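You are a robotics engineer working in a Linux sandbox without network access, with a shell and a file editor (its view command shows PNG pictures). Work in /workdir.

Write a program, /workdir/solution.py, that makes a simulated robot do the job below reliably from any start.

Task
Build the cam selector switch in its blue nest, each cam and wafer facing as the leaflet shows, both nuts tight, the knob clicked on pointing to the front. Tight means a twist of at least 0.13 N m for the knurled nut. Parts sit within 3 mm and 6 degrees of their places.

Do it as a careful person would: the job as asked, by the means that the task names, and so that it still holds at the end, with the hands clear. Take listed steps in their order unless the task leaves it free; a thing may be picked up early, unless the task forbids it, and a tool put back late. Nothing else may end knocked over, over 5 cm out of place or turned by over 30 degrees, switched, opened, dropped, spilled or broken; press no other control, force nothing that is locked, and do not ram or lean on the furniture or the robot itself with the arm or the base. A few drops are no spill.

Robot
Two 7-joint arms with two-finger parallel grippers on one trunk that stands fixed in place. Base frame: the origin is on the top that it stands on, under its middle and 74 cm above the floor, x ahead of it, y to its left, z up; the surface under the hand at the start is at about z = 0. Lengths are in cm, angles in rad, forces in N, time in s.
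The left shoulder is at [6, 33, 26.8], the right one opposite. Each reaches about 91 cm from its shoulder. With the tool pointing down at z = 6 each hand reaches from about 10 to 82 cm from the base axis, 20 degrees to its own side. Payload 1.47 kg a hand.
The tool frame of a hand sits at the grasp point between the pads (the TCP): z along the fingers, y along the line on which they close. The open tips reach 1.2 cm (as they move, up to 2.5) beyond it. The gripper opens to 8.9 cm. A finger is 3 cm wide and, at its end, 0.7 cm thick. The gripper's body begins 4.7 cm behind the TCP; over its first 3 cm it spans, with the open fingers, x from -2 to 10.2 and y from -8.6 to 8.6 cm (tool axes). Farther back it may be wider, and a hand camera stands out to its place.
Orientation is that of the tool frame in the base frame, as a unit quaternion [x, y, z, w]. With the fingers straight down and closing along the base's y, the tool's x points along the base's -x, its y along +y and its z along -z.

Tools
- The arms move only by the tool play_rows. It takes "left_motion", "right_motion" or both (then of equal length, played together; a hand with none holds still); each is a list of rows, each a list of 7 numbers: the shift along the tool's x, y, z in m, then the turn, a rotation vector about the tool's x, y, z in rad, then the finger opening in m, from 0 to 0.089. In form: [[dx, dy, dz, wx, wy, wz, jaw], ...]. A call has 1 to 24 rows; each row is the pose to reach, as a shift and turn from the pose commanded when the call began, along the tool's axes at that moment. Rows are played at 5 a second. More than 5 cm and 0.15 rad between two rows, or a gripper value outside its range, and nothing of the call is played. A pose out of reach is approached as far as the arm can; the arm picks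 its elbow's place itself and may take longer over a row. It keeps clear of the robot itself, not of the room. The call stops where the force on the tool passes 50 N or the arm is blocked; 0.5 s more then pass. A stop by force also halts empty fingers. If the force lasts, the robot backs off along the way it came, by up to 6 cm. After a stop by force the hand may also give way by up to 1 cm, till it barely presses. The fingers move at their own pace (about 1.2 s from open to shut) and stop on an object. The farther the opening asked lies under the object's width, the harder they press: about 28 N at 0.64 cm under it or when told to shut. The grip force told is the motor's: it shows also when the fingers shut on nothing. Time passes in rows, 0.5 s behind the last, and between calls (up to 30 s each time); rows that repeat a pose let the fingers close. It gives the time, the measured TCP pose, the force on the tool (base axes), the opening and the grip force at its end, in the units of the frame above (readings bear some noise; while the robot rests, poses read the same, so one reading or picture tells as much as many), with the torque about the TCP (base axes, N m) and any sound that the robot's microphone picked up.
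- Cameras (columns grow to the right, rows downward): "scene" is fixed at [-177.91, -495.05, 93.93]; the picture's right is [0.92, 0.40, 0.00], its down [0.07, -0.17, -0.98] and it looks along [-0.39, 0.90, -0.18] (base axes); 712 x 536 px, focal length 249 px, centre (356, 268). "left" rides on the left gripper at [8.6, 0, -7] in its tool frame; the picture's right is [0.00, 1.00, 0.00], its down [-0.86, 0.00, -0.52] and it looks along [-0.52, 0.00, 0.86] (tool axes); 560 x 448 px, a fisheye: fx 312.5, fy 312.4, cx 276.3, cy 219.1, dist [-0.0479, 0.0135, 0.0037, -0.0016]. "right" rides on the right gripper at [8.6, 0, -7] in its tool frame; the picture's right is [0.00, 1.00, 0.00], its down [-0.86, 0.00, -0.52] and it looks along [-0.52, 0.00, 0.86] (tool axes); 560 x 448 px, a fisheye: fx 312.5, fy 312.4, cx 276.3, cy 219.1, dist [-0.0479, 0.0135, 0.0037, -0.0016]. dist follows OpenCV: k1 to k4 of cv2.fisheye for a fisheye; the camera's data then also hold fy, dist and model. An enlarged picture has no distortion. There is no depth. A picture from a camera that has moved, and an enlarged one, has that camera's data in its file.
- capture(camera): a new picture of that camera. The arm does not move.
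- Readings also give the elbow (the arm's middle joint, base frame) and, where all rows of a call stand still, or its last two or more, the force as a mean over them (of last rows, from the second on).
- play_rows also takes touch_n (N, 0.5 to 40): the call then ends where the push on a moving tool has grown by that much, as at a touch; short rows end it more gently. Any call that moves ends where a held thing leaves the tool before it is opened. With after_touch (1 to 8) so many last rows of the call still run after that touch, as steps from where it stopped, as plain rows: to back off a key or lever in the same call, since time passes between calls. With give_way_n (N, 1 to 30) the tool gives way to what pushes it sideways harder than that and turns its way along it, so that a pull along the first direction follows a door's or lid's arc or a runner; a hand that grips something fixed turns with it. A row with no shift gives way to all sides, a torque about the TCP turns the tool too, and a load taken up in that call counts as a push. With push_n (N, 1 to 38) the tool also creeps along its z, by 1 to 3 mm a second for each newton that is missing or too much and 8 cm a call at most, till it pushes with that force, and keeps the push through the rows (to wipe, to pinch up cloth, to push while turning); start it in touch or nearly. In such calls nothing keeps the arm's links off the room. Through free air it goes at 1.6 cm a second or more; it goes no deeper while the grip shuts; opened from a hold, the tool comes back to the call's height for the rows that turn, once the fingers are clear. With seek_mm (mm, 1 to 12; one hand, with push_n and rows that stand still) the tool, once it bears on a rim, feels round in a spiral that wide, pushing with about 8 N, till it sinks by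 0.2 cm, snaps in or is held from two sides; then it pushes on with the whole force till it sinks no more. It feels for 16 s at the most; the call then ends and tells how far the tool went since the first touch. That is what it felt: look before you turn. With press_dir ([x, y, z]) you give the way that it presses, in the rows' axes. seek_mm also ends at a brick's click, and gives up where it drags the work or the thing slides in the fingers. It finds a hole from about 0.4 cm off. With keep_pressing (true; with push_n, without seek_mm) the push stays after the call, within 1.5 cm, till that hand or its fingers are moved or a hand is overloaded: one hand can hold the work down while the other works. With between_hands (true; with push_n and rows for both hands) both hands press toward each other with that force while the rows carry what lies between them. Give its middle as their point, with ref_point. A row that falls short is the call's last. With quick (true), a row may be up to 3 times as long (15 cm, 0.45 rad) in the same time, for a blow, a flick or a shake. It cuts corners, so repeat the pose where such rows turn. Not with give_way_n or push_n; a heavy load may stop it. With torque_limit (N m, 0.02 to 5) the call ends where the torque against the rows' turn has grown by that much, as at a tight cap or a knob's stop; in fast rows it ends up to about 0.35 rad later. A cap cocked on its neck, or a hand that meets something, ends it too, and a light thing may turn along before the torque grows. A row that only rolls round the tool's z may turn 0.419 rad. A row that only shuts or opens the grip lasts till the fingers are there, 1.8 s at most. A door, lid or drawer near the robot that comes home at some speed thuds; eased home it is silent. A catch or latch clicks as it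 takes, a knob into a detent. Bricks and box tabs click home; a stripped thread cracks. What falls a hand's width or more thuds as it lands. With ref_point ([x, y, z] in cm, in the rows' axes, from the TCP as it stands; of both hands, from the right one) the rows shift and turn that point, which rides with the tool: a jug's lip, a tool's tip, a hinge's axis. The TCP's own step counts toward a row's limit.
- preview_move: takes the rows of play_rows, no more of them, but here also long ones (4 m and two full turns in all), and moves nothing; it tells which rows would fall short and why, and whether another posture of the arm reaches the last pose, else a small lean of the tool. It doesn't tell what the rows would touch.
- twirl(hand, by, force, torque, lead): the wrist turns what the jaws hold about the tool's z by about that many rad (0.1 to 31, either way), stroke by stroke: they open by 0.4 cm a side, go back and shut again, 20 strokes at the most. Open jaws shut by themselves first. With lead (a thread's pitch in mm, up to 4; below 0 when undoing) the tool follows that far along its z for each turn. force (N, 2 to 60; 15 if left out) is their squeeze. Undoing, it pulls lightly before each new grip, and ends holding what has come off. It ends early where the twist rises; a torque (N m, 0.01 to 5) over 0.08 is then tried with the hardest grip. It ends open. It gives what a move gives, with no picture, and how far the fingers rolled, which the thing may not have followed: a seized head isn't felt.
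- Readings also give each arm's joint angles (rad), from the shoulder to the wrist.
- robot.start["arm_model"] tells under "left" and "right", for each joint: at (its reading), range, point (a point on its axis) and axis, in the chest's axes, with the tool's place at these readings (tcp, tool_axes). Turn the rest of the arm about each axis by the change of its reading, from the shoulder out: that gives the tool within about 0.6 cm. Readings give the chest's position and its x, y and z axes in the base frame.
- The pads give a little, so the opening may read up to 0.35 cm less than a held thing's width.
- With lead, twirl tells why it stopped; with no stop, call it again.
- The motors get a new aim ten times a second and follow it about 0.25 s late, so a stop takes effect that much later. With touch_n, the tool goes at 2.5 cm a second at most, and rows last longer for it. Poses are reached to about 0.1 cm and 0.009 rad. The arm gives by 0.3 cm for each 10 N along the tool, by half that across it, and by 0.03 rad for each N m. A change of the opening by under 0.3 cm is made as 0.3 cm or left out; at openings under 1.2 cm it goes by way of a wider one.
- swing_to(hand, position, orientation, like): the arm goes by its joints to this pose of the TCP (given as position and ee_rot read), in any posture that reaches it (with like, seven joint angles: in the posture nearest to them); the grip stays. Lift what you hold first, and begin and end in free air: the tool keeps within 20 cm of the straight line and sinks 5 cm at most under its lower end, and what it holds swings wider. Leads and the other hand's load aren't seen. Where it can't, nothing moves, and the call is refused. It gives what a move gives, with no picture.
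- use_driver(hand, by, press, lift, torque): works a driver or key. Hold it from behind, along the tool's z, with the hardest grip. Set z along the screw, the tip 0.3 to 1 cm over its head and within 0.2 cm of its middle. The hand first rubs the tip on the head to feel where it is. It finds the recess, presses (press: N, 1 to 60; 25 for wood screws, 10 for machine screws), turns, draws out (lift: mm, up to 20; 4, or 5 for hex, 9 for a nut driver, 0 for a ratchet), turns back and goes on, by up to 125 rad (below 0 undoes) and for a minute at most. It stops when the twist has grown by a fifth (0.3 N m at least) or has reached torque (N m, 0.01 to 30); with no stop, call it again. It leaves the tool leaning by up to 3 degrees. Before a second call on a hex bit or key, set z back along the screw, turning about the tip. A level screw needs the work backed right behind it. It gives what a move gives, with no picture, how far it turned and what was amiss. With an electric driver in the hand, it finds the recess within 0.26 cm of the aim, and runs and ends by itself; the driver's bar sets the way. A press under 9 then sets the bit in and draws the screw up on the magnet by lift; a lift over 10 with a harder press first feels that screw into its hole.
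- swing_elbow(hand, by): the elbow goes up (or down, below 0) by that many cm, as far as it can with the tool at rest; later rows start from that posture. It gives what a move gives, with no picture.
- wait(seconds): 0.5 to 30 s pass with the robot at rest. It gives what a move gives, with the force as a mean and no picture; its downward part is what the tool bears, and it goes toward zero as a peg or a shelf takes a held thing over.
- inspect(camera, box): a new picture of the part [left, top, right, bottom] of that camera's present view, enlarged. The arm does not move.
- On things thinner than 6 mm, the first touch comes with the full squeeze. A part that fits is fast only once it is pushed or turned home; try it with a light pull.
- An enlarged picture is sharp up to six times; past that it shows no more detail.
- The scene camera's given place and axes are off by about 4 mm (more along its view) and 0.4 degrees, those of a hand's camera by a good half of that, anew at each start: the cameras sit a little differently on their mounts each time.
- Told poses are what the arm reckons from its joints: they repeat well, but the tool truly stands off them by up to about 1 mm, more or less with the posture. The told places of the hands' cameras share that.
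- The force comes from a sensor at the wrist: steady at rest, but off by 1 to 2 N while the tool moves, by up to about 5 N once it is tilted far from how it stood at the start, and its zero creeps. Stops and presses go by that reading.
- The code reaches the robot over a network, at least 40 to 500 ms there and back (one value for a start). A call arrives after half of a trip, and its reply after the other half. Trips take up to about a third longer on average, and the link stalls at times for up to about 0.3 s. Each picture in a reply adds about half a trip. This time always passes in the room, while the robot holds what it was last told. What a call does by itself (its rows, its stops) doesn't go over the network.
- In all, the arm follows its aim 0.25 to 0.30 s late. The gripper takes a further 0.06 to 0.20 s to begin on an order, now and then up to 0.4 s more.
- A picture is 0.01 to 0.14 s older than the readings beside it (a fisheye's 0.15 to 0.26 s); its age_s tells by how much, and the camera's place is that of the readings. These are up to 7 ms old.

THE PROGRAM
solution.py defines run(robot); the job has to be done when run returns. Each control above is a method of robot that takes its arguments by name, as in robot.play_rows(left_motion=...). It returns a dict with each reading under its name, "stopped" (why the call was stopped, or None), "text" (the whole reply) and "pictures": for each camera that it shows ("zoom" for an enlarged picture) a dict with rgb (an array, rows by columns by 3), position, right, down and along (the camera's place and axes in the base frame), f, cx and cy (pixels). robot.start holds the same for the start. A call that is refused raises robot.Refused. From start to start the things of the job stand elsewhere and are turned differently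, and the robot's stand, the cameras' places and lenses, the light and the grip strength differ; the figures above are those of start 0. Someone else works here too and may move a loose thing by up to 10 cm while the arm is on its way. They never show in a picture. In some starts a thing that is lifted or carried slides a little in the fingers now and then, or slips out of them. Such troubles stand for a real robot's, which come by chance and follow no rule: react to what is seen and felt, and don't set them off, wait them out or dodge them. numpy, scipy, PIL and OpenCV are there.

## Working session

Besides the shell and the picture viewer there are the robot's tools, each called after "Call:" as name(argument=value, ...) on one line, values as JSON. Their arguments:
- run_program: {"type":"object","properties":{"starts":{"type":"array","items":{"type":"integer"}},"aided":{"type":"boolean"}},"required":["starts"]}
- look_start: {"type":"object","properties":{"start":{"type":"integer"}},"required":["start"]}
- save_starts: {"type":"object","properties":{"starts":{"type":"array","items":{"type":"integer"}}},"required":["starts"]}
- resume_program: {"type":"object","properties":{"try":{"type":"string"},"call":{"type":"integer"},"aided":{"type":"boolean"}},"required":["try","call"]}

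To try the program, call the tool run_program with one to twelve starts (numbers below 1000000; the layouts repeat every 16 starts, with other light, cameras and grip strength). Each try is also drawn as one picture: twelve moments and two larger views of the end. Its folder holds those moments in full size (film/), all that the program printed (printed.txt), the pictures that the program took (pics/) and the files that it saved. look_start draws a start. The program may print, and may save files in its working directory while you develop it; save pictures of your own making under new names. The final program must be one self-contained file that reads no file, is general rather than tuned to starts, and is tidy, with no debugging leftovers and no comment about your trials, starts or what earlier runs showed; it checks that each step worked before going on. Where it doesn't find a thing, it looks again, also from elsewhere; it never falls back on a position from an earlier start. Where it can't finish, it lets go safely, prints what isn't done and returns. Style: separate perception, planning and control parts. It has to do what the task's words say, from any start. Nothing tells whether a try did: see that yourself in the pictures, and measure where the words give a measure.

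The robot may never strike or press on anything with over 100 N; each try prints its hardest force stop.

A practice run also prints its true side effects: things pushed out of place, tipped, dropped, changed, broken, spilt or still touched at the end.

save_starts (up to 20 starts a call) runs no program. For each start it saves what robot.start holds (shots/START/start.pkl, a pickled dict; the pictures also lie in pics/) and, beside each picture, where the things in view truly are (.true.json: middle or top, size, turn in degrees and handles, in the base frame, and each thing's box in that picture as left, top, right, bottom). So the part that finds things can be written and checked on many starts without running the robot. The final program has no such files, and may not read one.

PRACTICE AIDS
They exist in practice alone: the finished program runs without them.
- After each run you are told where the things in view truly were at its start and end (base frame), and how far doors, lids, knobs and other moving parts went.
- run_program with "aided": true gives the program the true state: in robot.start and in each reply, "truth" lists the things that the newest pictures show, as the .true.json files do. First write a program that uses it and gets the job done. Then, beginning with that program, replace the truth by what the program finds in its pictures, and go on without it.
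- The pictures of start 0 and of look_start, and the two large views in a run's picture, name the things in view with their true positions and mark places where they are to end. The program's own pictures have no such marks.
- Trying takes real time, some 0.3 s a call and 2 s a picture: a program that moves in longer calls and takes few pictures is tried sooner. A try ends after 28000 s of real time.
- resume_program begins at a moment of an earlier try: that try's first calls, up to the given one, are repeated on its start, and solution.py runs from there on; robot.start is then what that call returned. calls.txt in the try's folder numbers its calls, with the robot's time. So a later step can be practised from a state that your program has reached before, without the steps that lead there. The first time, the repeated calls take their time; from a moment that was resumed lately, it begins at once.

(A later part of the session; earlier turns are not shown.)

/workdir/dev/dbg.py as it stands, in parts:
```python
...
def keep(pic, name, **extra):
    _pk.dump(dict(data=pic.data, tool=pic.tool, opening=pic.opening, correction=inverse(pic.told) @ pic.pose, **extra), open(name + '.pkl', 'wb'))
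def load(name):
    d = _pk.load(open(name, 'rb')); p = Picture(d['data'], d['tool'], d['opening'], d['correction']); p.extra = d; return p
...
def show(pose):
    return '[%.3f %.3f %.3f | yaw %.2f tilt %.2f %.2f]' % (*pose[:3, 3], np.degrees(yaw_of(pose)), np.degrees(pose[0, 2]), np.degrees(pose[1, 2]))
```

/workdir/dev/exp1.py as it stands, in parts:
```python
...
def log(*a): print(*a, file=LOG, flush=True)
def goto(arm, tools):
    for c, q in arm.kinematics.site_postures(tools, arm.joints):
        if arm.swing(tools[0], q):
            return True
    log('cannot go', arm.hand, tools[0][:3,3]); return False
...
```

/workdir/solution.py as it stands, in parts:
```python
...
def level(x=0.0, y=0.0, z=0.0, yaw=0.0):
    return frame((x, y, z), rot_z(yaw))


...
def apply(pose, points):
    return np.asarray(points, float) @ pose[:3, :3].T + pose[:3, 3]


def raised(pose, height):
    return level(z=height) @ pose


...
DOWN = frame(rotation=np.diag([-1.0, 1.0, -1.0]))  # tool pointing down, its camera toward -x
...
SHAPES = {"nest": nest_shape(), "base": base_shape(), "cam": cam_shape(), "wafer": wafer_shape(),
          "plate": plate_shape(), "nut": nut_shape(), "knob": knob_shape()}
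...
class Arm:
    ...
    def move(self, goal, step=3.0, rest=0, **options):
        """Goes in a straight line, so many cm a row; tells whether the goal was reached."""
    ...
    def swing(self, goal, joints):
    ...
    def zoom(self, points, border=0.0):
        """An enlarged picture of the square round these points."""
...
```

```bash
cd /workdir; cat dev/src/20_fit.py dev/src/22_detect.py
```

```text
# ======================================================================================
# Perception
# ======================================================================================


class Picture:
    """A hand camera's picture with its lens, its pose and the tool that carried it."""

    def __init__(self, data, tool, opening, correction):
        self.data, self.tool, self.opening = data, tool, opening
        self.rgb = data["rgb"].astype(np.float32)
        self.told = frame(data["position"], np.c_[data["right"], data["down"], data["along"]])
        self.pose = self.told @ correction
        self.gripper = (gripper_shape(opening), tool)

    def pixels(self, local):
        """Where points given in the camera's frame show."""
        return lens_pixels(self.data, local)

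    def project(self, points):
        return self.pixels(apply(inverse(self.pose), points))

    def holds(self, pixels, border=2):
        rows, columns = self.rgb.shape[:2]
        return ((pixels >= border) & (pixels <= np.array([columns, rows]) - 1 - border)).all(-1)

    def sample(self, pixels):
        pixels = np.asarray(pixels, np.float32)
        grid = pixels.reshape(-1, pixels.shape[-2], 2)
        colours = cv2.remap(self.rgb, grid, None, cv2.INTER_LINEAR, borderMode=cv2.BORDER_REPLICATE)
        return colours.reshape(pixels.shape[:-1] + (3,))

    def shows(self, points, others=()):
        """Which points lie in the picture, hidden neither by the gripper nor by the other things."""
        local = apply(inverse(self.pose), points)
        shown = self.holds(self.pixels(local)) & (local[:, 2] > 1)
        for (shape, pose), margin in [(self.gripper, 0.08)] + [(other, 0.03) for other in others]:
            back = inverse(pose)
            shown[shown] = ~shape.hides(apply(back, points[shown]), apply(back, self.pose[:3, 3]), margin)
        return shown


def lens_pixels(lens, local):
    across, depth = local[..., :2], local[..., 2:]
    if lens.get("model") == "fisheye":
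        radius = np.maximum(np.linalg.norm(across, axis=-1, keepdims=True), 1e-9)
        angle = np.arctan2(radius, depth)
        flat = across / radius * angle * np.polyval([*lens["dist"][::-1], 1.0], angle ** 2)
    else:
        flat = across / np.maximum(depth, 1e-3)
    return flat * (lens["f"], lens.get("fy", lens["f"])) + (lens["cx"], lens["cy"]) - PIXEL_CENTRE


PIXEL_CENTRE = 0.5


def edge_samples(picture, shape, pose, others):
    """The shape's edge samples that show in the picture, with their pixels and unit normals there."""
    shown = shape.seen_from(apply(inverse(pose), picture.pose[:3, 3]))
    shown = shown[picture.shows(apply(pose, shape.points[shown]), others)]
    points = shape.points[shown]
    pixels = picture.project(apply(pose, points))
    along = unit(picture.project(apply(pose, points + 0.02 * shape.tangents[shown])) - pixels)
    return points, pixels, along @ np.array([[0.0, 1.0], [-1.0, 0.0]])


def find_edges(picture, pixels, normals, reach):
    """For each sample, the offset along its normal to the likeliest edge, and that edge's contrast."""
    steps = np.arange(-int(reach) - 6, int(reach) + 7)
    line = pixels[:, None] + steps[:, None] * normals[:, None]
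    along = normals[:, None, ::-1] * (1, -1)
    profile = np.mean([picture.sample(line + k * along) for k in (-2, -1, 0, 1, 2)], axis=0)
    slope = np.linalg.norm(ndimage.gaussian_filter1d(profile, 1.2, axis=1, order=1), axis=2)
    slope /= (profile.mean((1, 2))[:, None] + 40) / 140
    peaks = (slope == ndimage.maximum_filter1d(slope, 3, axis=1)) & (np.abs(steps) <= reach) & (slope > 2.0)
    merit = peaks * np.sqrt(np.minimum(slope, 20)) * np.exp(-(steps / reach) ** 2)
    rows, best = np.arange(len(pixels)), np.clip(merit.argmax(1), 1, len(steps) - 2)
    before, peak, after = (slope[rows, best + k] for k in (-1, 0, 1))
    fraction = 0.5 * (after - before) / np.maximum(2 * peak - before - after, 1e-6)
    return steps[best] + np.clip(fraction, -0.5, 0.5), np.where(merit.max(1) > 0, peak, 0)


def fit_edges(views, place, spread, reach):
    """Fits parameters so that shapes lie on the edges in pictures.

    views lists (picture, shape, other things); place(parameters, i) gives the poses of view i's
    camera and shape; spread says how far each parameter is expected from 0, and reach how far (cm)
    edges may lie from the first guess. Returns the parameters, their deviations and the share of
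    the edges that was found.
    """
    spread = np.asarray(spread, float)
    free = np.flatnonzero(spread > 0)
    values, information, share = np.zeros(len(spread)), np.diag(spread[free] ** -2.0), 0.0

    def pixels_of(parameters, i, points):
        camera, pose = place(parameters, i)
        return views[i][0].pixels(apply(inverse(camera) @ pose, points))

    for shrink in (1, 0.7, 0.5, 0.3, 0.2, 0.12, 0.08, 0.0, 0.0):
        slopes, offsets, weights, widths = [], [], [], []
        for i, (picture, shape, others) in enumerate(views):
            picture.pose, pose = place(values, i)
            points, pixels, normals = edge_samples(picture, shape, pose, others)
            if len(points) < 8:
                continue
            scale = picture.data["f"] / np.linalg.norm(pose[:3, 3] - picture.pose[:3, 3])
            width = max(4.0, reach * shrink * scale)
            offset, contrast = find_edges(picture, pixels, normals, width)
            nudged = [pixels_of(values + 1e-4 * np.eye(len(values))[k], i, points) for k in free]
            slopes.append(((np.array(nudged) - pixels) * normals).sum(2).T / 1e-4)
            offsets.append(offset)
            weights.append(np.minimum(contrast / 8, 1))
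            widths.append(np.full(len(offset), width))
        if not slopes:
            return values, spread, 0.0
        slope, offset, weight, width = map(np.concatenate, (slopes, offsets, weights, widths))
        step, prior = np.zeros(len(free)), np.diag(spread[free] ** -2.0)
        for _ in range(6):
            misfit = (offset - slope @ step) / (width / 4)
            trust = weight / (1 + misfit ** 2) ** 1.5 / width ** 2
            information = slope.T @ (slope * trust[:, None]) + prior
            step = np.linalg.solve(information, slope.T @ (trust * offset) - prior @ values[free])
        values[free] += step
        share = np.mean((weight > 0) & (np.abs(offset - slope @ step) < 2.5))
    deviations = np.zeros(len(spread))
    deviations[free] = np.sqrt(np.diag(np.linalg.inv(information)))
    return values, deviations, share


@dataclass
class Fit:
    pose: np.ndarray
    share: float
    deviations: np.ndarray


def fit_pose(pictures, shape, guess, spread, reach, others=(), pivot=(0, 0, 0)):
    """The pose near the guess at which the shape matches the pictures.

    spread holds three shifts along the base's axes and three turns about the shape's pivot.
    """
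    centre = frame(apply(guess, pivot))

    def pose_of(six):
        return centre @ twist(six) @ inverse(centre) @ guess

    values, deviations, share = fit_edges([(picture, shape, others) for picture in pictures],
                                          lambda six, i: (pictures[i].pose, pose_of(six)), spread, reach)
    return Fit(pose_of(values), share, deviations)


def fit_camera(pictures, nest, others=()):
    """From views of the nest with the tool rolled: the correction of the camera's told pose, and the nest."""
    def place(values, i):
        return pictures[i].told @ twist(values[:6]), nest @ level(values[6], values[7], 0, values[8])

    spread = [0.3] * 3 + [0.006] * 3 + [1.0, 1.0, 0.1]
    values, deviations, share = fit_edges([(p, SHAPES["nest"], others) for p in pictures], place, spread, 0.6)
    return twist(values[:6]), Fit(place(values, 0)[1], share, deviations)


class Map:
    """Pictures laid over one another on a level plane; edges at that height reinforce each other."""

    def __init__(self, pictures, height, area, scale=8.0):
        self.origin, self.scale, self.height = np.array([area[0], area[2]], float), scale, height
        rows, columns = (int(np.ceil((area[k + 1] - area[k]) * scale / 4)) for k in (0, 2))
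        coarse = (np.moveaxis(np.mgrid[:rows, :columns], 0, -1) * 4 + 1.5) / scale + self.origin
        points = at_height(coarse.reshape(-1, 2), height)
        size = (columns * 4, rows * 4)
        edges, colours = np.zeros(size[::-1], np.complex64), np.zeros(size[::-1] + (3,), np.float32)
        total = np.full(size[::-1], 1e-6, np.float32)
        for picture in pictures:
            rays = picture.pose[:3, 3] - points
            detail = picture.data["f"] * rays[:, 2] / (rays ** 2).sum(1)
            weight = (np.minimum(detail / 10, 1) ** 3 * picture.shows(points)).reshape(rows, columns)
            weight = cv2.resize(cv2.erode(weight.astype(np.float32), np.ones((3, 3))), size)
            if weight.max() < 0.02:
                continue
            flat = picture.sample(cv2.resize(picture.project(points).reshape(rows, columns, 2), size))
            edges += weight * self._directions(flat)
            colours += weight[..., None] * flat
            total += weight
        self.edges, self.colours = edges / (total + 0.02), colours / total[..., None]

    @staticmethod
    def _directions(flat):
        """Edge normals as complex numbers of twice their angle, of length 1 at clear edges."""
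        smooth = cv2.GaussianBlur(np.log(flat + 25), (0, 0), 1.0)
        dx, dy = (cv2.Sobel(smooth, cv2.CV_32F, *order, scale=1 / 8) for order in ((0, 1), (1, 0)))
        xx, yy, xy = (dx * dx).sum(2), (dy * dy).sum(2), (dx * dy).sum(2)
        return (xx - yy + 2j * xy) / (xx + yy + 0.045 ** 2)

    def colour_at(self, points):
        cells = np.rint((points[:, :2] - self.origin) * self.scale).astype(int)
        cells = np.clip(cells, 0, np.array(self.edges.shape) - 1)
        return self.colours[cells[:, 0], cells[:, 1]]

    def correlate(self, image, points, weights, yaws, harmonic):
        """For each cell, the best match of weighted points with the image over the yaws, and that yaw."""
        pad = int(np.abs(points).max() * 1.42 * self.scale) + 2
        shape = [cv2.getOptimalDFTSize(n + pad) for n in image.shape]
        spectrum = fft.fft2(image.astype(np.complex64), shape)
        best, best_yaw = np.full(image.shape, -np.inf, np.float32), np.zeros(image.shape, np.float32)
        for yaw in yaws:
            cells = np.rint(points @ rot_z(yaw)[:2, :2].T * self.scale).astype(int)
            kernel = np.zeros(shape, np.complex64)
            np.add.at(kernel, tuple(cells.T), weights * np.exp(1j * harmonic * yaw))
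            score = fft.ifft2(spectrum * fft.fft2(kernel).conj()).real[:image.shape[0], :image.shape[1]]
            best_yaw[score > best] = yaw
            best = np.maximum(best, score)
        return best, best_yaw

    def peaks(self, score, yaws, spacing, least):
        """Poses on the map's plane at the local maxima of the score; the best come first."""
        tops = (score == ndimage.maximum_filter(score, int(2 * spacing * self.scale) + 1)) & (score > least)
        found = [(score[tuple(cell)], level(*(self.origin + cell / self.scale), self.height, yaws[tuple(cell)]))
                 for cell in np.argwhere(tops)]
        return sorted(found, key=lambda peak: -peak[0])

    def match(self, kind, least):
        """Where the top outline of this kind of part shows."""
        shape, (top, period) = SHAPES[kind], OUTLINES[kind]
        outline = shape.drawn & (np.abs(shape.points[:, 2] - top) < 0.09) & (np.abs(shape.tangents[:, 2]) < 0.01)
        tangents = shape.tangents[outline, 0] + 1j * shape.tangents[outline, 1]
        yaws = np.arange(0, period, min(0.3 / shape.radius, 0.17)) if period else [0.0]
        score, yaw = self.correlate(self.edges, shape.points[outline, :2], -tangents ** 2 / len(tangents), yaws, 2)
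        return [(value, raised(pose, -top)) for value, pose in self.peaks(score, yaw, 0.6 * shape.radius, least)]


# For each kind: the height of its top outline, and the turn after which that outline repeats.
OUTLINES = {"nest": (NEST_TOP, np.pi), "base": (DECK_TOP, np.pi), "cam": (LAYER, 2 * np.pi),
            "wafer": (LAYER, np.pi), "plate": (PLATE_THICKNESS, np.pi), "nut": (1.1, 0), "knob": (2.0, 0)}
BENCH = (0, 62, -76, 76)
```

```bash
cd /workdir; cat dev/src/30_kin.py dev/src/40_arm.py dev/dbg.py dev/env.py dev/exp1.py; nproc; free -g
```

```text
# ======================================================================================
# Planning
# ======================================================================================


class Kinematics:
    """One arm: a ball shoulder, an offset elbow and an offset wrist."""

    UPPER, FORE, HAND = np.array([5.25, 0, 29.3]), np.array([-7.75, 0, 34.25]), np.array([-7.6, 0, 24.68])
    FLANGE = np.diag([-1.0, -1.0, 1.0])

    def __init__(self, start, hand):
        model = start["arm_model"][hand]
        self.shoulder = np.add(start["chest position"], model["point"][0])
        self.limits = np.array(model["range"])
        sense = np.sign(model["axis"][0][2])
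        self.senses = np.array([sense, 1, sense, 1, sense, 1, sense])

    def forward(self, joints):
        """Elbows, wrists and tool poses for rows of joint angles."""
        angles = np.atleast_2d(joints) * self.senses
        turns = [rot_z(angles[:, 0])]
        for i in range(1, 7):
            turns.append(turns[-1] @ (rot_y if i % 2 else rot_z)(angles[:, i]))
        elbows = self.shoulder + turns[2] @ self.UPPER
        wrists = elbows + turns[3] @ self.FORE
        tools = np.tile(np.eye(4), (len(angles), 1, 1))
        tools[:, :3, :3], tools[:, :3, 3] = turns[6] @ self.FLANGE, wrists + turns[5] @ self.HAND
        return elbows, wrists, tools

    def postures(self, tool):
        """All postures that reach the tool pose, for a grid of angles of the last joint."""
        roll = np.linspace(-3.0, 3.0, 121)
        hand = tool[:3, :3] @ self.FLANGE @ rot_z(-roll)
        span = tool[:3, 3] - hand @ self.HAND - self.shoulder
        upper, fore = np.linalg.norm(self.UPPER), np.linalg.norm(self.FORE)
        cosine = ((span ** 2).sum(1) - upper ** 2 - fore ** 2) / (2 * upper * fore)
        elbow = (np.arccos(np.clip(cosine, -1, 1)) + np.arctan2(self.UPPER[0], self.UPPER[2])
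                 - np.arctan2(self.FORE[0], self.FORE[2]))
        in_fore, in_hand = rot_y(-elbow) @ self.UPPER + self.FORE, np.einsum("nji,nj->ni", hand, span)
        sine = -in_hand[:, 1] / in_fore[:, 0]
        solvable, found = (np.abs(cosine) < 1) & (np.abs(sine) < 1), []
        for turn in (np.arcsin(np.clip(sine, -1, 1)), wrap(np.pi - np.arcsin(np.clip(sine, -1, 1)))):
            bend = wrap(np.arctan2(in_fore[:, 0] * np.cos(turn), in_fore[:, 2])
                        - np.arctan2(in_hand[:, 0], in_hand[:, 2]))
            ball = hand @ rot_y(-bend) @ rot_z(-turn) @ rot_y(-elbow)
            for s in SIDES:
                found.append(np.c_[np.arctan2(s * ball[:, 1, 2], s * ball[:, 0, 2]),
                                   s * np.arccos(np.clip(ball[:, 2, 2], -1, 1)),
                                   np.arctan2(s * ball[:, 2, 1], -s * ball[:, 2, 0]),
                                   elbow, turn, bend, roll][solvable])
        found = np.vstack(found) * self.senses
        return found[self.margins(found).min(1) > 0.04]

    def margins(self, joints):
        return np.minimum(joints - self.limits[:, 0], self.limits[:, 1] - joints)

    def strain(self, joints):
        """How awkward postures are: joints near their ends, a low or stretched elbow, a wound-up shoulder."""
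        wanted = np.array([0.5, 0.3, 0.5, 0.25, 0.3, 0.3, 0.45])
        cramped = (np.maximum(1 - self.margins(joints) / wanted, 0) ** 2).sum(1)
        elbows, wrists, _ = self.forward(joints)
        sideways = unit(np.cross(wrists - self.shoulder, (0, 0, 1)))
        swung = ((elbows - self.shoulder) * sideways).sum(1) / 15
        low = np.maximum(38 - elbows[:, 2], 0) / 5
        stretched = np.maximum(0.8 - joints[:, 3], 0) / 0.15
        flipped = np.abs(joints[:, 4]) > np.pi / 2
        wound = (joints[:, 0] ** 2 + joints[:, 2] ** 2) / 8
        return 8 * cramped + swung ** 2 + low ** 2 + stretched ** 2 + 1.5 * flipped + wound

    def site_postures(self, tools, near):
        """Postures for the first tool pose from which the others follow smoothly; the best come first."""
        first = last = self.postures(tools[0])
        if not len(first):
            return []
        cost = self.strain(first)
        for tool in tools[1:]:
            following = self.postures(tool)
            if not len(following):
                return []
            last = following[np.linalg.norm(last[:, None] - following, axis=2).argmin(1)]
            jump = np.abs(last - first).max(1)
            cost = np.maximum(cost, self.strain(last)) + 100 * (jump > 1.1)
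        cost = cost + 0.15 * np.abs(first - near).sum(1)
        chosen = []
        for i in np.argsort(cost):
            if cost[i] < 14 and all(np.abs(first[i] - other).max() > 0.7 for _, other in chosen):
                chosen.append((cost[i], first[i]))
        return chosen[:4]


# ======================================================================================
# Control
# ======================================================================================


class Trouble(Exception):
    """A step did not work."""


class Arm:
    """Moves one arm and takes its camera's pictures."""

    def __init__(self, robot, hand):
        self.robot, self.hand = robot, hand
        self.kinematics = Kinematics(robot.start, hand)
        self.lens = robot.start["pictures"][hand]
        self.correction = np.eye(4)
        self._read(robot.start)
        self.aim, self.jaw = self.tool, min(self.opening, 8.9)

    def _read(self, reply):
        def own(name):
            return reply[f"{self.hand}_{name}"]

        self.reply = reply
        self.tool = frame(own("position"), Rotation.from_quat(own("ee_rot")).as_matrix())
        self.joints, self.force = np.array(own("joint angles")), np.array(own("force"))
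        self.opening, self.squeeze = own("finger_gap"), own("grasp_force")

    def _rows(self, goal, step, turn):
        six = untwist(inverse(self.aim) @ goal)
        count = max(1, int(np.ceil(max(np.linalg.norm(six[:3]) / step, np.linalg.norm(six[3:]) / turn))))
        return [six * (k + 1) / count for k in range(count)]

    def _motion(self, rows):
        return {f"{self.hand}_motion": [[*map(float, np.r_[row[:3] / 100, row[3:]]), self.jaw / 100] for row in rows]}

    def _settle_aim(self, goal):
        """Keeps the commanded pose as the reference, unless the tool ended somewhere else."""
        miss = untwist(inverse(goal) @ self.tool)
        arrived = not self.reply["stopped"] and np.linalg.norm(miss[:3]) < 0.6 and np.linalg.norm(miss[3:]) < 0.03
        self.aim = goal if arrived else self.tool
        return arrived

    def move(self, goal, step=3.0, rest=0, **options):
        """Goes in a straight line, so many cm a row; tells whether the goal was reached."""
        while True:
            rows = self._rows(goal, step, 0.12)
            last = len(rows) + rest <= 24
            rows = rows + rows[-1:] * rest if last else rows[:min(24, len(rows) - 1)]
            end = self.aim @ twist(rows[-1])
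            self._read(self.robot.play_rows(**self._motion(rows), **options))
            arrived = self._settle_aim(end)
            if last or not arrived:
                return arrived

    def can_move(self, goals):
        """Whether straight moves through the goals stay in reach and clear of the robot itself."""
        rows = [untwist(inverse(self.aim) @ goal) for goal in goals]
        return "every row is in reach" in self.robot.preview_move(**self._motion(rows))["text"]

    def swing(self, goal, joints):
        try:
            self._read(self.robot.swing_to(
                hand=self.hand, position=goal[:3, 3].tolist(), like=list(map(float, joints)),
                orientation=Rotation.from_matrix(goal[:3, :3]).as_quat().tolist()))
        except self.robot.Refused as refusal:
            print('DBG refused', refusal)
            return False
        return self._settle_aim(goal)

    def set_jaw(self, opening):
        self.jaw = float(np.clip(opening, 0, 8.9))
        self.move(self.aim, rest=2)

    def picture_from(self, data):
        return Picture(data, self.tool, self.opening, self.correction)

    def look(self):
        return self.picture_from(self.robot.capture(camera=self.hand)["pictures"][self.hand])

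    def zoom(self, points, border=0.0):
        """An enlarged picture of the square round these points."""
        local = apply(inverse(self.tool @ CAMERA_MOUNT), points)
        pixels = lens_pixels(self.lens, local)
        size = np.array(self.lens["rgb"].shape[1::-1])
        half = np.ptp(pixels, axis=0).max() / 2 + border * self.lens["f"] / np.linalg.norm(local.mean(0))
        half = np.clip(half, 45, size.min() / 2 - 1)
        middle = np.clip((pixels.min(0) + pixels.max(0)) / 2, half, size - 1 - half)
        corners = [int(round(v)) for v in (*(middle - half), *(middle + half))]
        return self.picture_from(self.robot.inspect(camera=self.hand, box=corners)["pictures"]["zoom"])


import pickle as _pk
np.set_printoptions(precision=3, suppress=True, linewidth=160)
def keep(pic, name, **extra):
    _pk.dump(dict(data=pic.data, tool=pic.tool, opening=pic.opening, correction=inverse(pic.told) @ pic.pose, **extra), open(name + '.pkl', 'wb'))
def load(name):
    d = _pk.load(open(name, 'rb')); p = Picture(d['data'], d['tool'], d['opening'], d['correction']); p.extra = d; return p
def overlay(pic, items, others=(), scale=1):
    im = cv2.resize(pic.data['rgb'][:, :, ::-1].copy(), None, fx=scale, fy=scale, interpolation=cv2.INTER_CUBIC)
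    for k, (shape, pose) in enumerate(items):
        pts, px, n = edge_samples(pic, shape, pose, others)
        for u in px:
            cv2.circle(im, tuple(((u + 0.5) * scale * 16 - 8).round().astype(int)), 14, [(255, 0, 255), (0, 255, 255), (255, 255, 0)][k % 3], -1, cv2.LINE_AA, 4)
    return im
def tile(ims, cols, path):
    h = max(i.shape[0] for i in ims); w = max(i.shape[1] for i in ims)
    W = np.zeros((h * ((len(ims) + cols - 1) // cols), w * cols, 3), np.uint8)
    for k, i in enumerate(ims): W[k // cols * h:k // cols * h + i.shape[0], k % cols * w:k % cols * w + i.shape[1]] = i
    cv2.imwrite(path, W)
def show(pose):
    return '[%.3f %.3f %.3f | yaw %.2f tilt %.2f %.2f]' % (*pose[:3, 3], np.degrees(yaw_of(pose)), np.degrees(pose[0, 2]), np.degrees(pose[1, 2]))
import glob, json
for _f in sorted(glob.glob('/workdir/dev/src/*.py')) + ['/workdir/dev/dbg.py']:
    exec(compile(open(_f).read(), _f, 'exec'))
LOG = open('log.txt', 'w')
def log(*a): print(*a, file=LOG, flush=True)
def goto(arm, tools):
    for c, q in arm.kinematics.site_postures(tools, arm.joints):
        if arm.swing(tools[0], q):
            return True
    log('cannot go', arm.hand, tools[0][:3,3]); return False
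def over(x, y, z, yaw):
    "tool pose with the camera over x,y"
    return level(x, y, z, yaw) @ level(8.6) @ DOWN
def run(robot):
    arms = {h: Arm(robot, h) for h in ('left', 'right')}
    truth = {}
    def note(r):
        for t in r.get('truth', {}).get('things', []) if isinstance(r.get('truth'), dict) else r.get('truth', []): truth[(t['name'], tuple(t['centre']))] = t
    pics = []
    for h, a in arms.items(): pics.append(a.picture_from(a.lens)); keep(pics[-1], 'sv_%s_start' % h)
    note(robot.start)
    def park(a):
        s = 1 if a.hand == 'left' else -1
        if a.tool[2, 3] < 22: a.move(raised(a.aim, 22 - a.tool[2, 3]))
        goto(a, [level(18, 60 * s, 30, np.pi + s * 1.1) @ DOWN])
    for a in arms.values():
        if a.tool[2, 3] < 29: a.move(raised(a.aim, 30 - a.tool[2, 3]))
        park(a)
    for h, a in arms.items():
        s = 1 if h == 'left' else -1
        for k, (x, y, yaw) in enumerate([(38, 47, np.pi), (24, 47, np.pi-0.5), (24, 10, np.pi), (38, 16, 0.1)]):
            if goto(a, [level(x, y * s, 31, yaw * s) @ DOWN]):
                a.move(a.aim)
                r = robot.capture(camera=h); note(r)
                pics.append(a.picture_from(r['pictures'][h])); keep(pics[-1], 'sv_%s_%d' % (h, k))
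        park(a)
    _pk.dump(list(truth.values()), open('truth.pkl', 'wb'))
    nest = Map(pics, NEST_TOP, BENCH).match('nest', 0.3)[0][1]
    if abs(wrap(yaw_of(nest) + np.pi / 2)) > np.pi / 2: nest = nest @ level(yaw=np.pi)
    log('nest', show(nest))
    base = [t for t in truth.values() if 'thermo' in t['name']][0]
    B = level(*base['centre'][:2], 0, np.radians(base['yaw'])) @ level(0, -0.5)
    for h, a in arms.items():
        out = np.arctan2(*(nest[:2, 3] - a.kinematics.shoulder[:2])[::-1]) + np.pi
        tool = level(*nest[:2, 3], 17, out) @ DOWN
        goto(a, [tool]); q = a.joints.copy()
        for k, roll in enumerate((-2.0, 0, 2.0)):
            a.swing(tool @ level(yaw=roll), q + np.r_[np.zeros(6), roll * a.kinematics.senses[6]])
            a.move(a.aim); log(h, a.joints, show(a.tool @ DOWN))
            keep(a.zoom(apply(nest, SHAPES['nest'].corners), 0.8), 'cal_%s_%d' % (h, k), guess=nest)
        if (B[1, 3] > 0) == (h == 'left'):
            out = np.arctan2(*(B[:2, 3] - a.kinematics.shoulder[:2])[::-1]) + np.pi
            for k, tool in enumerate([over(*B[:2, 3], 17, out + 1.2), level(*B[:2, 3], 17, out) @ DOWN, level(*B[:2, 3], 17, out - 1.4) @ DOWN]):
                if goto(a, [tool]):
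                    a.move(a.aim)
                    keep(a.zoom(apply(B, SHAPES['base'].corners), 2.0), 'base_%s_%d' % (h, k), guess=B)
        park(a)
2
               total        used        free      shared  buff/cache   available
Mem:               3           0           3           0           0           3
Swap:              0           0           0
```

```bash
cd /workdir; ls runs/009_start0 runs/009_start0/pics runs/004_start0 runs/004_start0/pics pics; cat dev/mont.py; python3 - <<'E'
import pickle
t=pickle.load(open('runs/009_start0/truth.pkl','rb'))
for x in t: print(x)
E
```

```text
pics:

runs/004_start0:
H_obl.pkl
H_obl.png
H_top.pkl
H_top.png
base_obl1.pkl
base_obl1.png
base_obl2.pkl
base_obl2.png
base_obl3.pkl
base_obl3.png
base_obl4.pkl
base_obl4.png
base_obl5.pkl
base_obl5.png
base_top.pkl
base_top.png
calls.txt
cam_obl.pkl
cam_obl.png
cam_top.pkl
cam_top.png
film
film.png
knob_obl.pkl
knob_obl.png
knob_top.pkl
knob_top.png
nest_obl.pkl
nest_obl.png
nest_obl2.pkl
nest_obl2.png
nest_top.pkl
nest_top.png
nut_obl.pkl
nut_obl.png
nut_top.pkl
nut_top.png
pics
plate_obl.pkl
plate_obl.png
plate_top.pkl
plate_top.png
printed.txt
solution.py
wafer_obl.pkl
wafer_obl.png
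wafer_top.pkl
wafer_top.png

runs/004_start0/pics:
000_left.json
000_left.png
000_right.json
000_right.png
000_scene.json
000_scene.png
003_zoom.json
003_zoom.png
006_zoom.json
006_zoom.png
008_zoom.json
008_zoom.png
011_zoom.json
011_zoom.png
013_zoom.json
013_zoom.png
015_zoom.json
015_zoom.png
018_zoom.json
018_zoom.png
020_zoom.json
020_zoom.png
022_zoom.json
022_zoom.png
025_zoom.json
025_zoom.png
027_zoom.json
027_zoom.png
030_zoom.json
030_zoom.png
032_zoom.json
032_zoom.png
035_zoom.json
035_zoom.png
037_zoom.json
037_zoom.png
041_zoom.json
041_zoom.png
043_zoom.json
043_zoom.png
045_zoom.json
045_zoom.png
048_zoom.json
048_zoom.png
050_zoom.json
050_zoom.png
052_zoom.json
052_zoom.png

runs/009_start0:
base_right_0.pkl
base_right_1.pkl
base_right_2.pkl
cal_left_0.pkl
cal_left_1.pkl
cal_left_2.pkl
cal_right_0.pkl
cal_right_1.pkl
cal_right_2.pkl
calls.txt
film
film.png
log.txt
pics
printed.txt
solution.py
sv_left_0.pkl
sv_left_1.pkl
sv_left_2.pkl
sv_left_3.pkl
sv_left_start.pkl
sv_right_0.pkl
sv_right_1.pkl
sv_right_2.pkl
sv_right_3.pkl
sv_right_start.pkl
truth.pkl

runs/009_start0/pics:
000_left.json
000_left.png
000_right.json
000_right.png
000_scene.json
000_scene.png
006_left.json
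006_left.png
009_left.json
009_left.png
013_left.json
013_left.png
017_left.json
017_left.png
022_right.json
022_right.png
025_right.json
025_right.png
029_right.json
029_right.png
033_right.json
033_right.png
039_zoom.json
039_zoom.png
043_zoom.json
043_zoom.png
046_zoom.json
046_zoom.png
054_zoom.json
054_zoom.png
058_zoom.json
058_zoom.png
061_zoom.json
061_zoom.png
065_zoom.json
065_zoom.png
068_zoom.json
068_zoom.png
072_zoom.json
072_zoom.png
import sys
from PIL import Image
def mont(files,out,cols,rot=False,size=None):
    ims=[Image.open(f).convert('RGB') for f in files]
    if rot: ims=[i.rotate(180) for i in ims]
    if size: ims=[i.resize((size,int(size*i.height/i.width)),Image.LANCZOS) for i in ims]
    w=max(i.width for i in ims); h=max(i.height for i in ims)
    W=Image.new('RGB',(w*cols,h*((len(ims)+cols-1)//cols)))
    for k,i in enumerate(ims): W.paste(i,(k%cols*w,k//cols*h))
    W.save(out)
if __name__=='__main__':
    a=sys.argv[1:]; rot='-r' in a; a=[x for x in a if x!='-r']
    size=None
    if '-s' in a: i=a.index('-s'); size=int(a[i+1]); del a[i:i+2]
    mont(a[2:],a[0],int(a[1]),rot,size)
{'name': 'oven thermostat', 'centre': [14.8, -2.4, 5.1], 'size': [8.2, 7.4, 10.2], 'yaw': -31.0, 'tilt': 0, 'foot_top_z': [0.0, 10.2]}
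{'name': 'red switch cam', 'centre': [31.9, -17.7, 0.5], 'size': [3.0, 2.3, 1.1], 'yaw': 26.0, 'tilt': 0, 'foot_top_z': [0.0, 1.1]}
{'name': 'contact wafer', 'centre': [15.1, 20.1, 0.5], 'size': [8.2, 5.9, 1.1], 'yaw': -85.0, 'tilt': 0, 'foot_top_z': [0.0, 1.1]}
{'name': 'yellow switch cam', 'centre': [35.0, -32.6, 0.5], 'size': [3.0, 2.3, 1.1], 'yaw': -46.0, 'tilt': 0, 'foot_top_z': [0.0, 1.1]}
{'name': 'contact wafer', 'centre': [41.6, 20.5, 0.5], 'size': [8.2, 5.9, 1.1], 'yaw': -60.0, 'tilt': 0, 'foot_top_z': [0.0, 1.1]}
{'name': 'blue switch cam', 'centre': [19.3, -32.1, 0.5], 'size': [3.0, 2.3, 1.1], 'yaw': -85.0, 'tilt': 0, 'foot_top_z': [0.0, 1.1]}
{'name': 'contact wafer', 'centre': [25.4, 42.2, 0.5], 'size': [8.2, 5.9, 1.1], 'yaw': -139.0, 'tilt': 0, 'foot_top_z': [0.0, 1.1]}
{'name': 'green switch cam', 'centre': [30.4, -26.4, 0.5], 'size': [3.0, 2.3, 1.1], 'yaw': -168.0, 'tilt': 0, 'foot_top_z': [0.0, 1.1]}
{'name': 'contact wafer', 'centre': [44.8, 40.4, 0.5], 'size': [8.2, 5.9, 1.1], 'yaw': -109.0, 'tilt': 0, 'foot_top_z': [0.0, 1.1]}
{'name': 'selector front plate', 'centre': [29.9, 13.3, 0.7], 'size': [8.2, 4.9, 1.5], 'yaw': 180.0, 'tilt': 0, 'foot_top_z': [0.0, 1.5]}
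{'name': 'knurled nut', 'centre': [21.5, -13.0, 0.6], 'size': [2.0, 2.0, 1.1], 'yaw': -128.0, 'tilt': 0, 'foot_top_z': [0.0, 1.1]}
{'name': 'knurled nut', 'centre': [44.2, -19.5, 0.6], 'size': [2.0, 2.0, 1.1], 'yaw': -96.0, 'tilt': 0, 'foot_top_z': [0.0, 1.1]}
{'name': 'selector knob', 'centre': [25.1, -43.4, 1.0], 'size': [3.6, 3.6, 2.0], 'yaw': 48.0, 'tilt': 0, 'foot_top_z': [0.0, 2.0]}
{'name': 'selector switch leaflet', 'centre': [60.2, -8.8, 13.3], 'size': [42.0, 19.3, 26.5], 'yaw': -90.0, 'tilt': 0, 'foot_top_z': [0.0, 26.5]}
```

```bash
cd /workdir/runs/004_start0; python3 ../../dev/mont.py /tmp/a.png 3 -r -s 560 base_obl1.png base_obl2.png base_obl3.png base_obl4.png base_obl5.png base_top.png;  python3 ../../dev/mont.py /tmp/b.png 3 -r -s 560 nest_obl.png nest_obl2.png nest_top.png plate_obl.png plate_top.png H_obl.png
```

```text
(no output)
```

View /tmp/a.png

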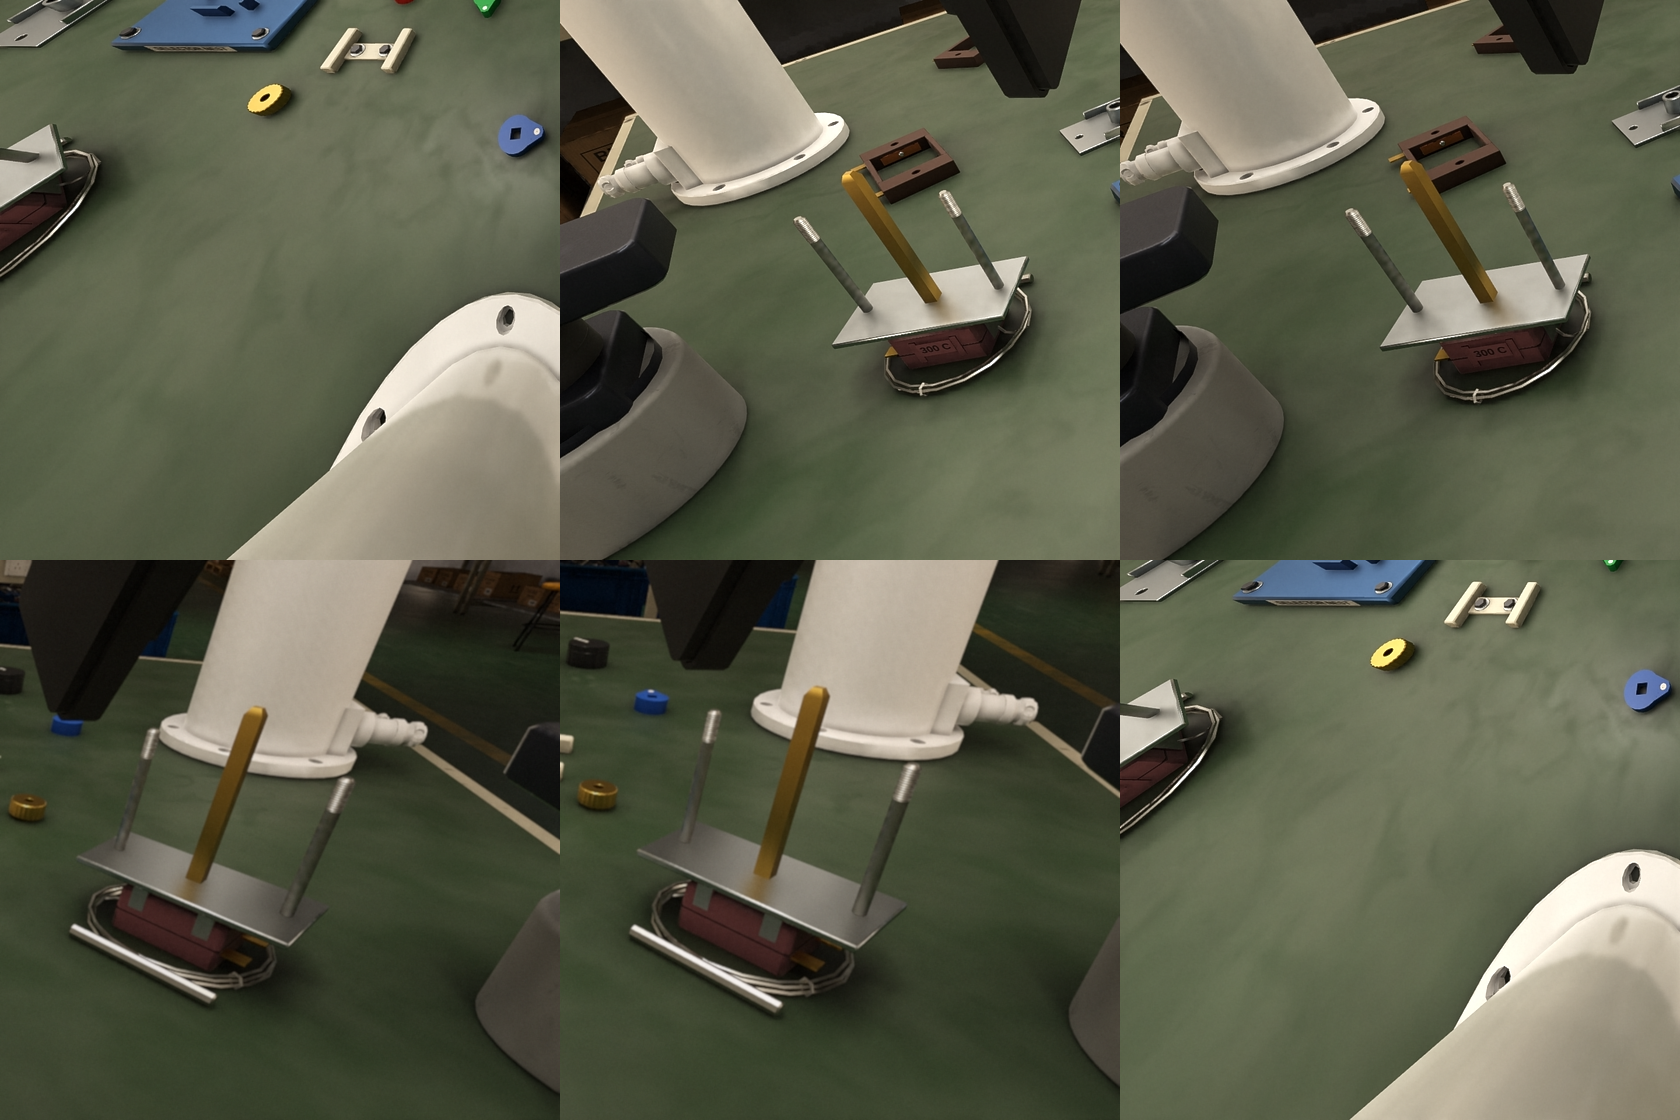

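View /tmp/b.png

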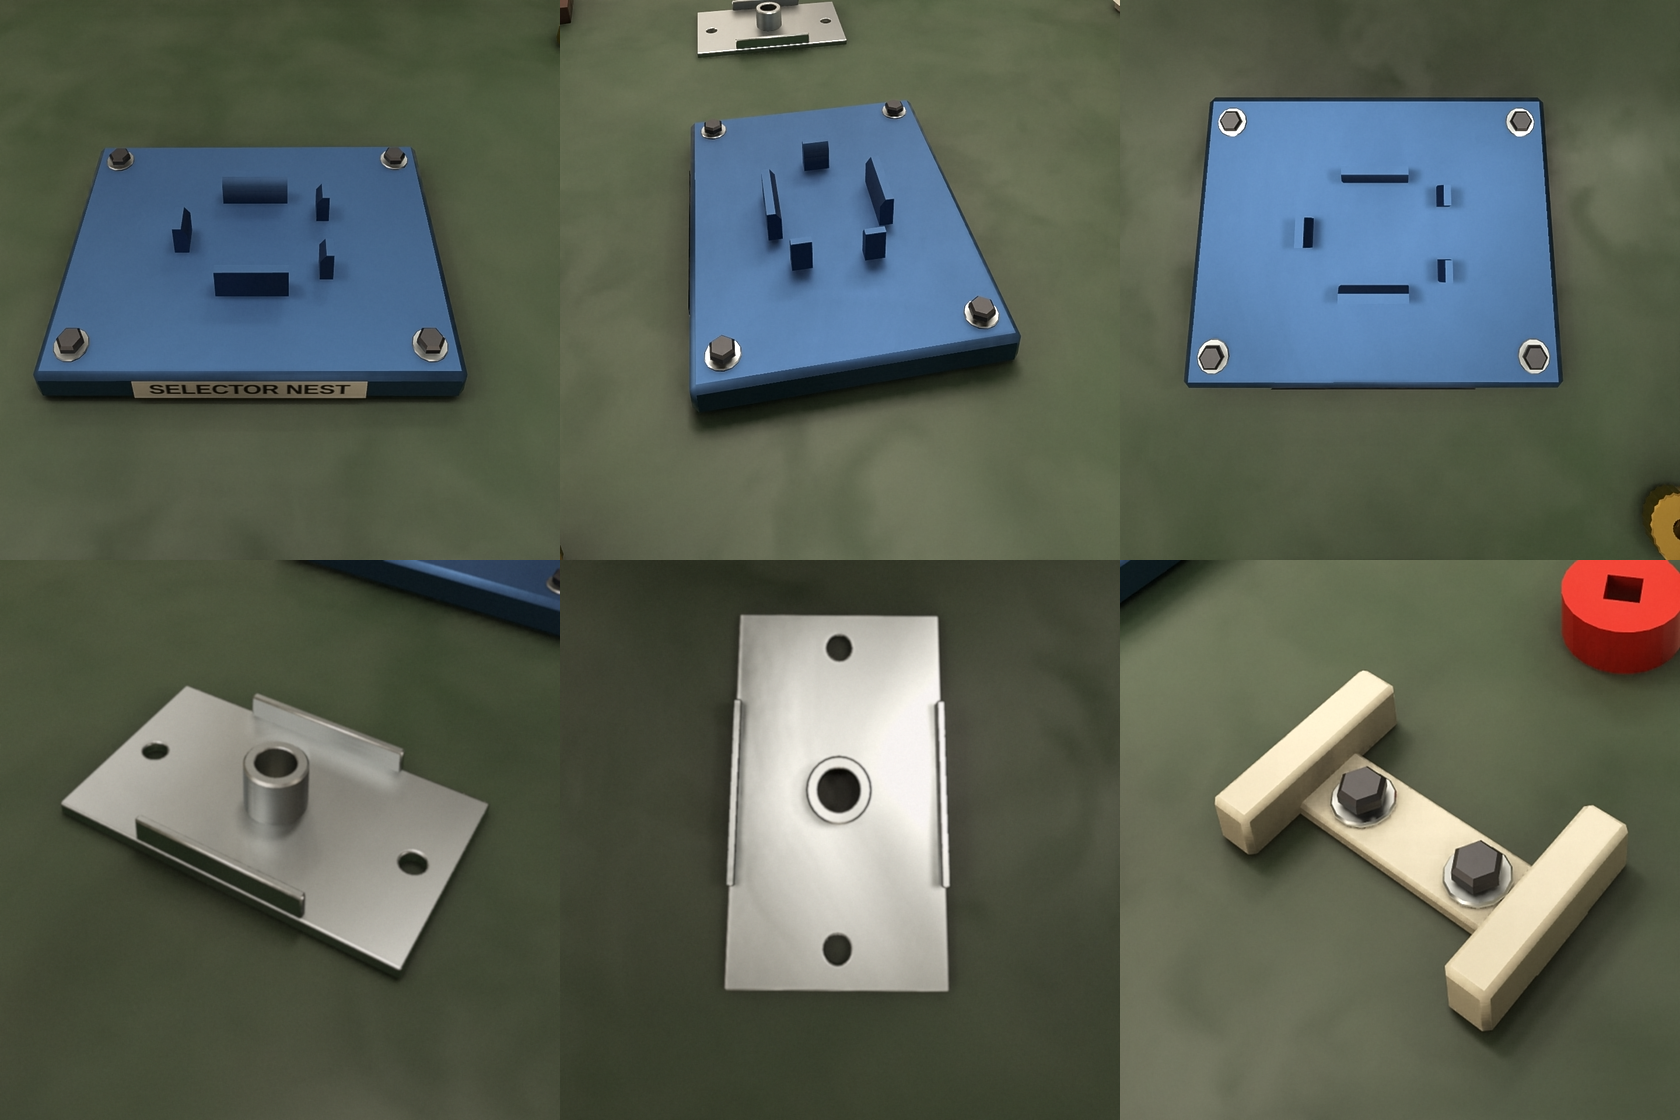

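```bash
cd /workdir; python3 - <<'E'
s=open('dev/exp1.py').read()
i=s.index("    base = [t for t")
s=s[:i]+'''    for h, a in arms.items():
        if (h == 'left') != (nest[1, 3] > 0): continue
        out = np.arctan2(*(nest[:2, 3] - a.kinematics.shoulder[:2])[::-1]) + np.pi
        tool = level(*nest[:2, 3], 18, out) @ DOWN
        if not goto(a, [tool, raised(tool, -9)]): continue
        k = 0
        for z, rolls in ((0, (0, -1.6, 1.6)), (-9, (1.6, -1.6))):
            a.move(raised(a.aim, z)); q = a.joints.copy(); now = rolls[0]; here = a.aim
            for roll in rolls:
                if roll != now or k == 0:
                    a.swing(here @ level(yaw=roll - rolls[0]), q + np.r_[np.zeros(6), (roll - rolls[0]) * a.kinematics.senses[6]])
                a.move(a.aim); log(h, a.joints, show(a.tool @ DOWN))
                keep(a.zoom(apply(nest, SHAPES['nest'].corners), 0.8), 'cal_%s_%d' % (h, k), guess=nest); k += 1
'''
open('dev/exp2.py','w').write(s)
E
cat > dev/build.sh <<'E'
#!/bin/bash
# usage: build.sh [extra dev files]
cd /workdir; cat dev/src/*.py "$@" > solution.py; python3 -m py_compile solution.py && wc -l solution.py
E
chmod +x dev/build.sh; dev/build.sh dev/dbg.py dev/exp2.py
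```

```text
766 solution.py
```

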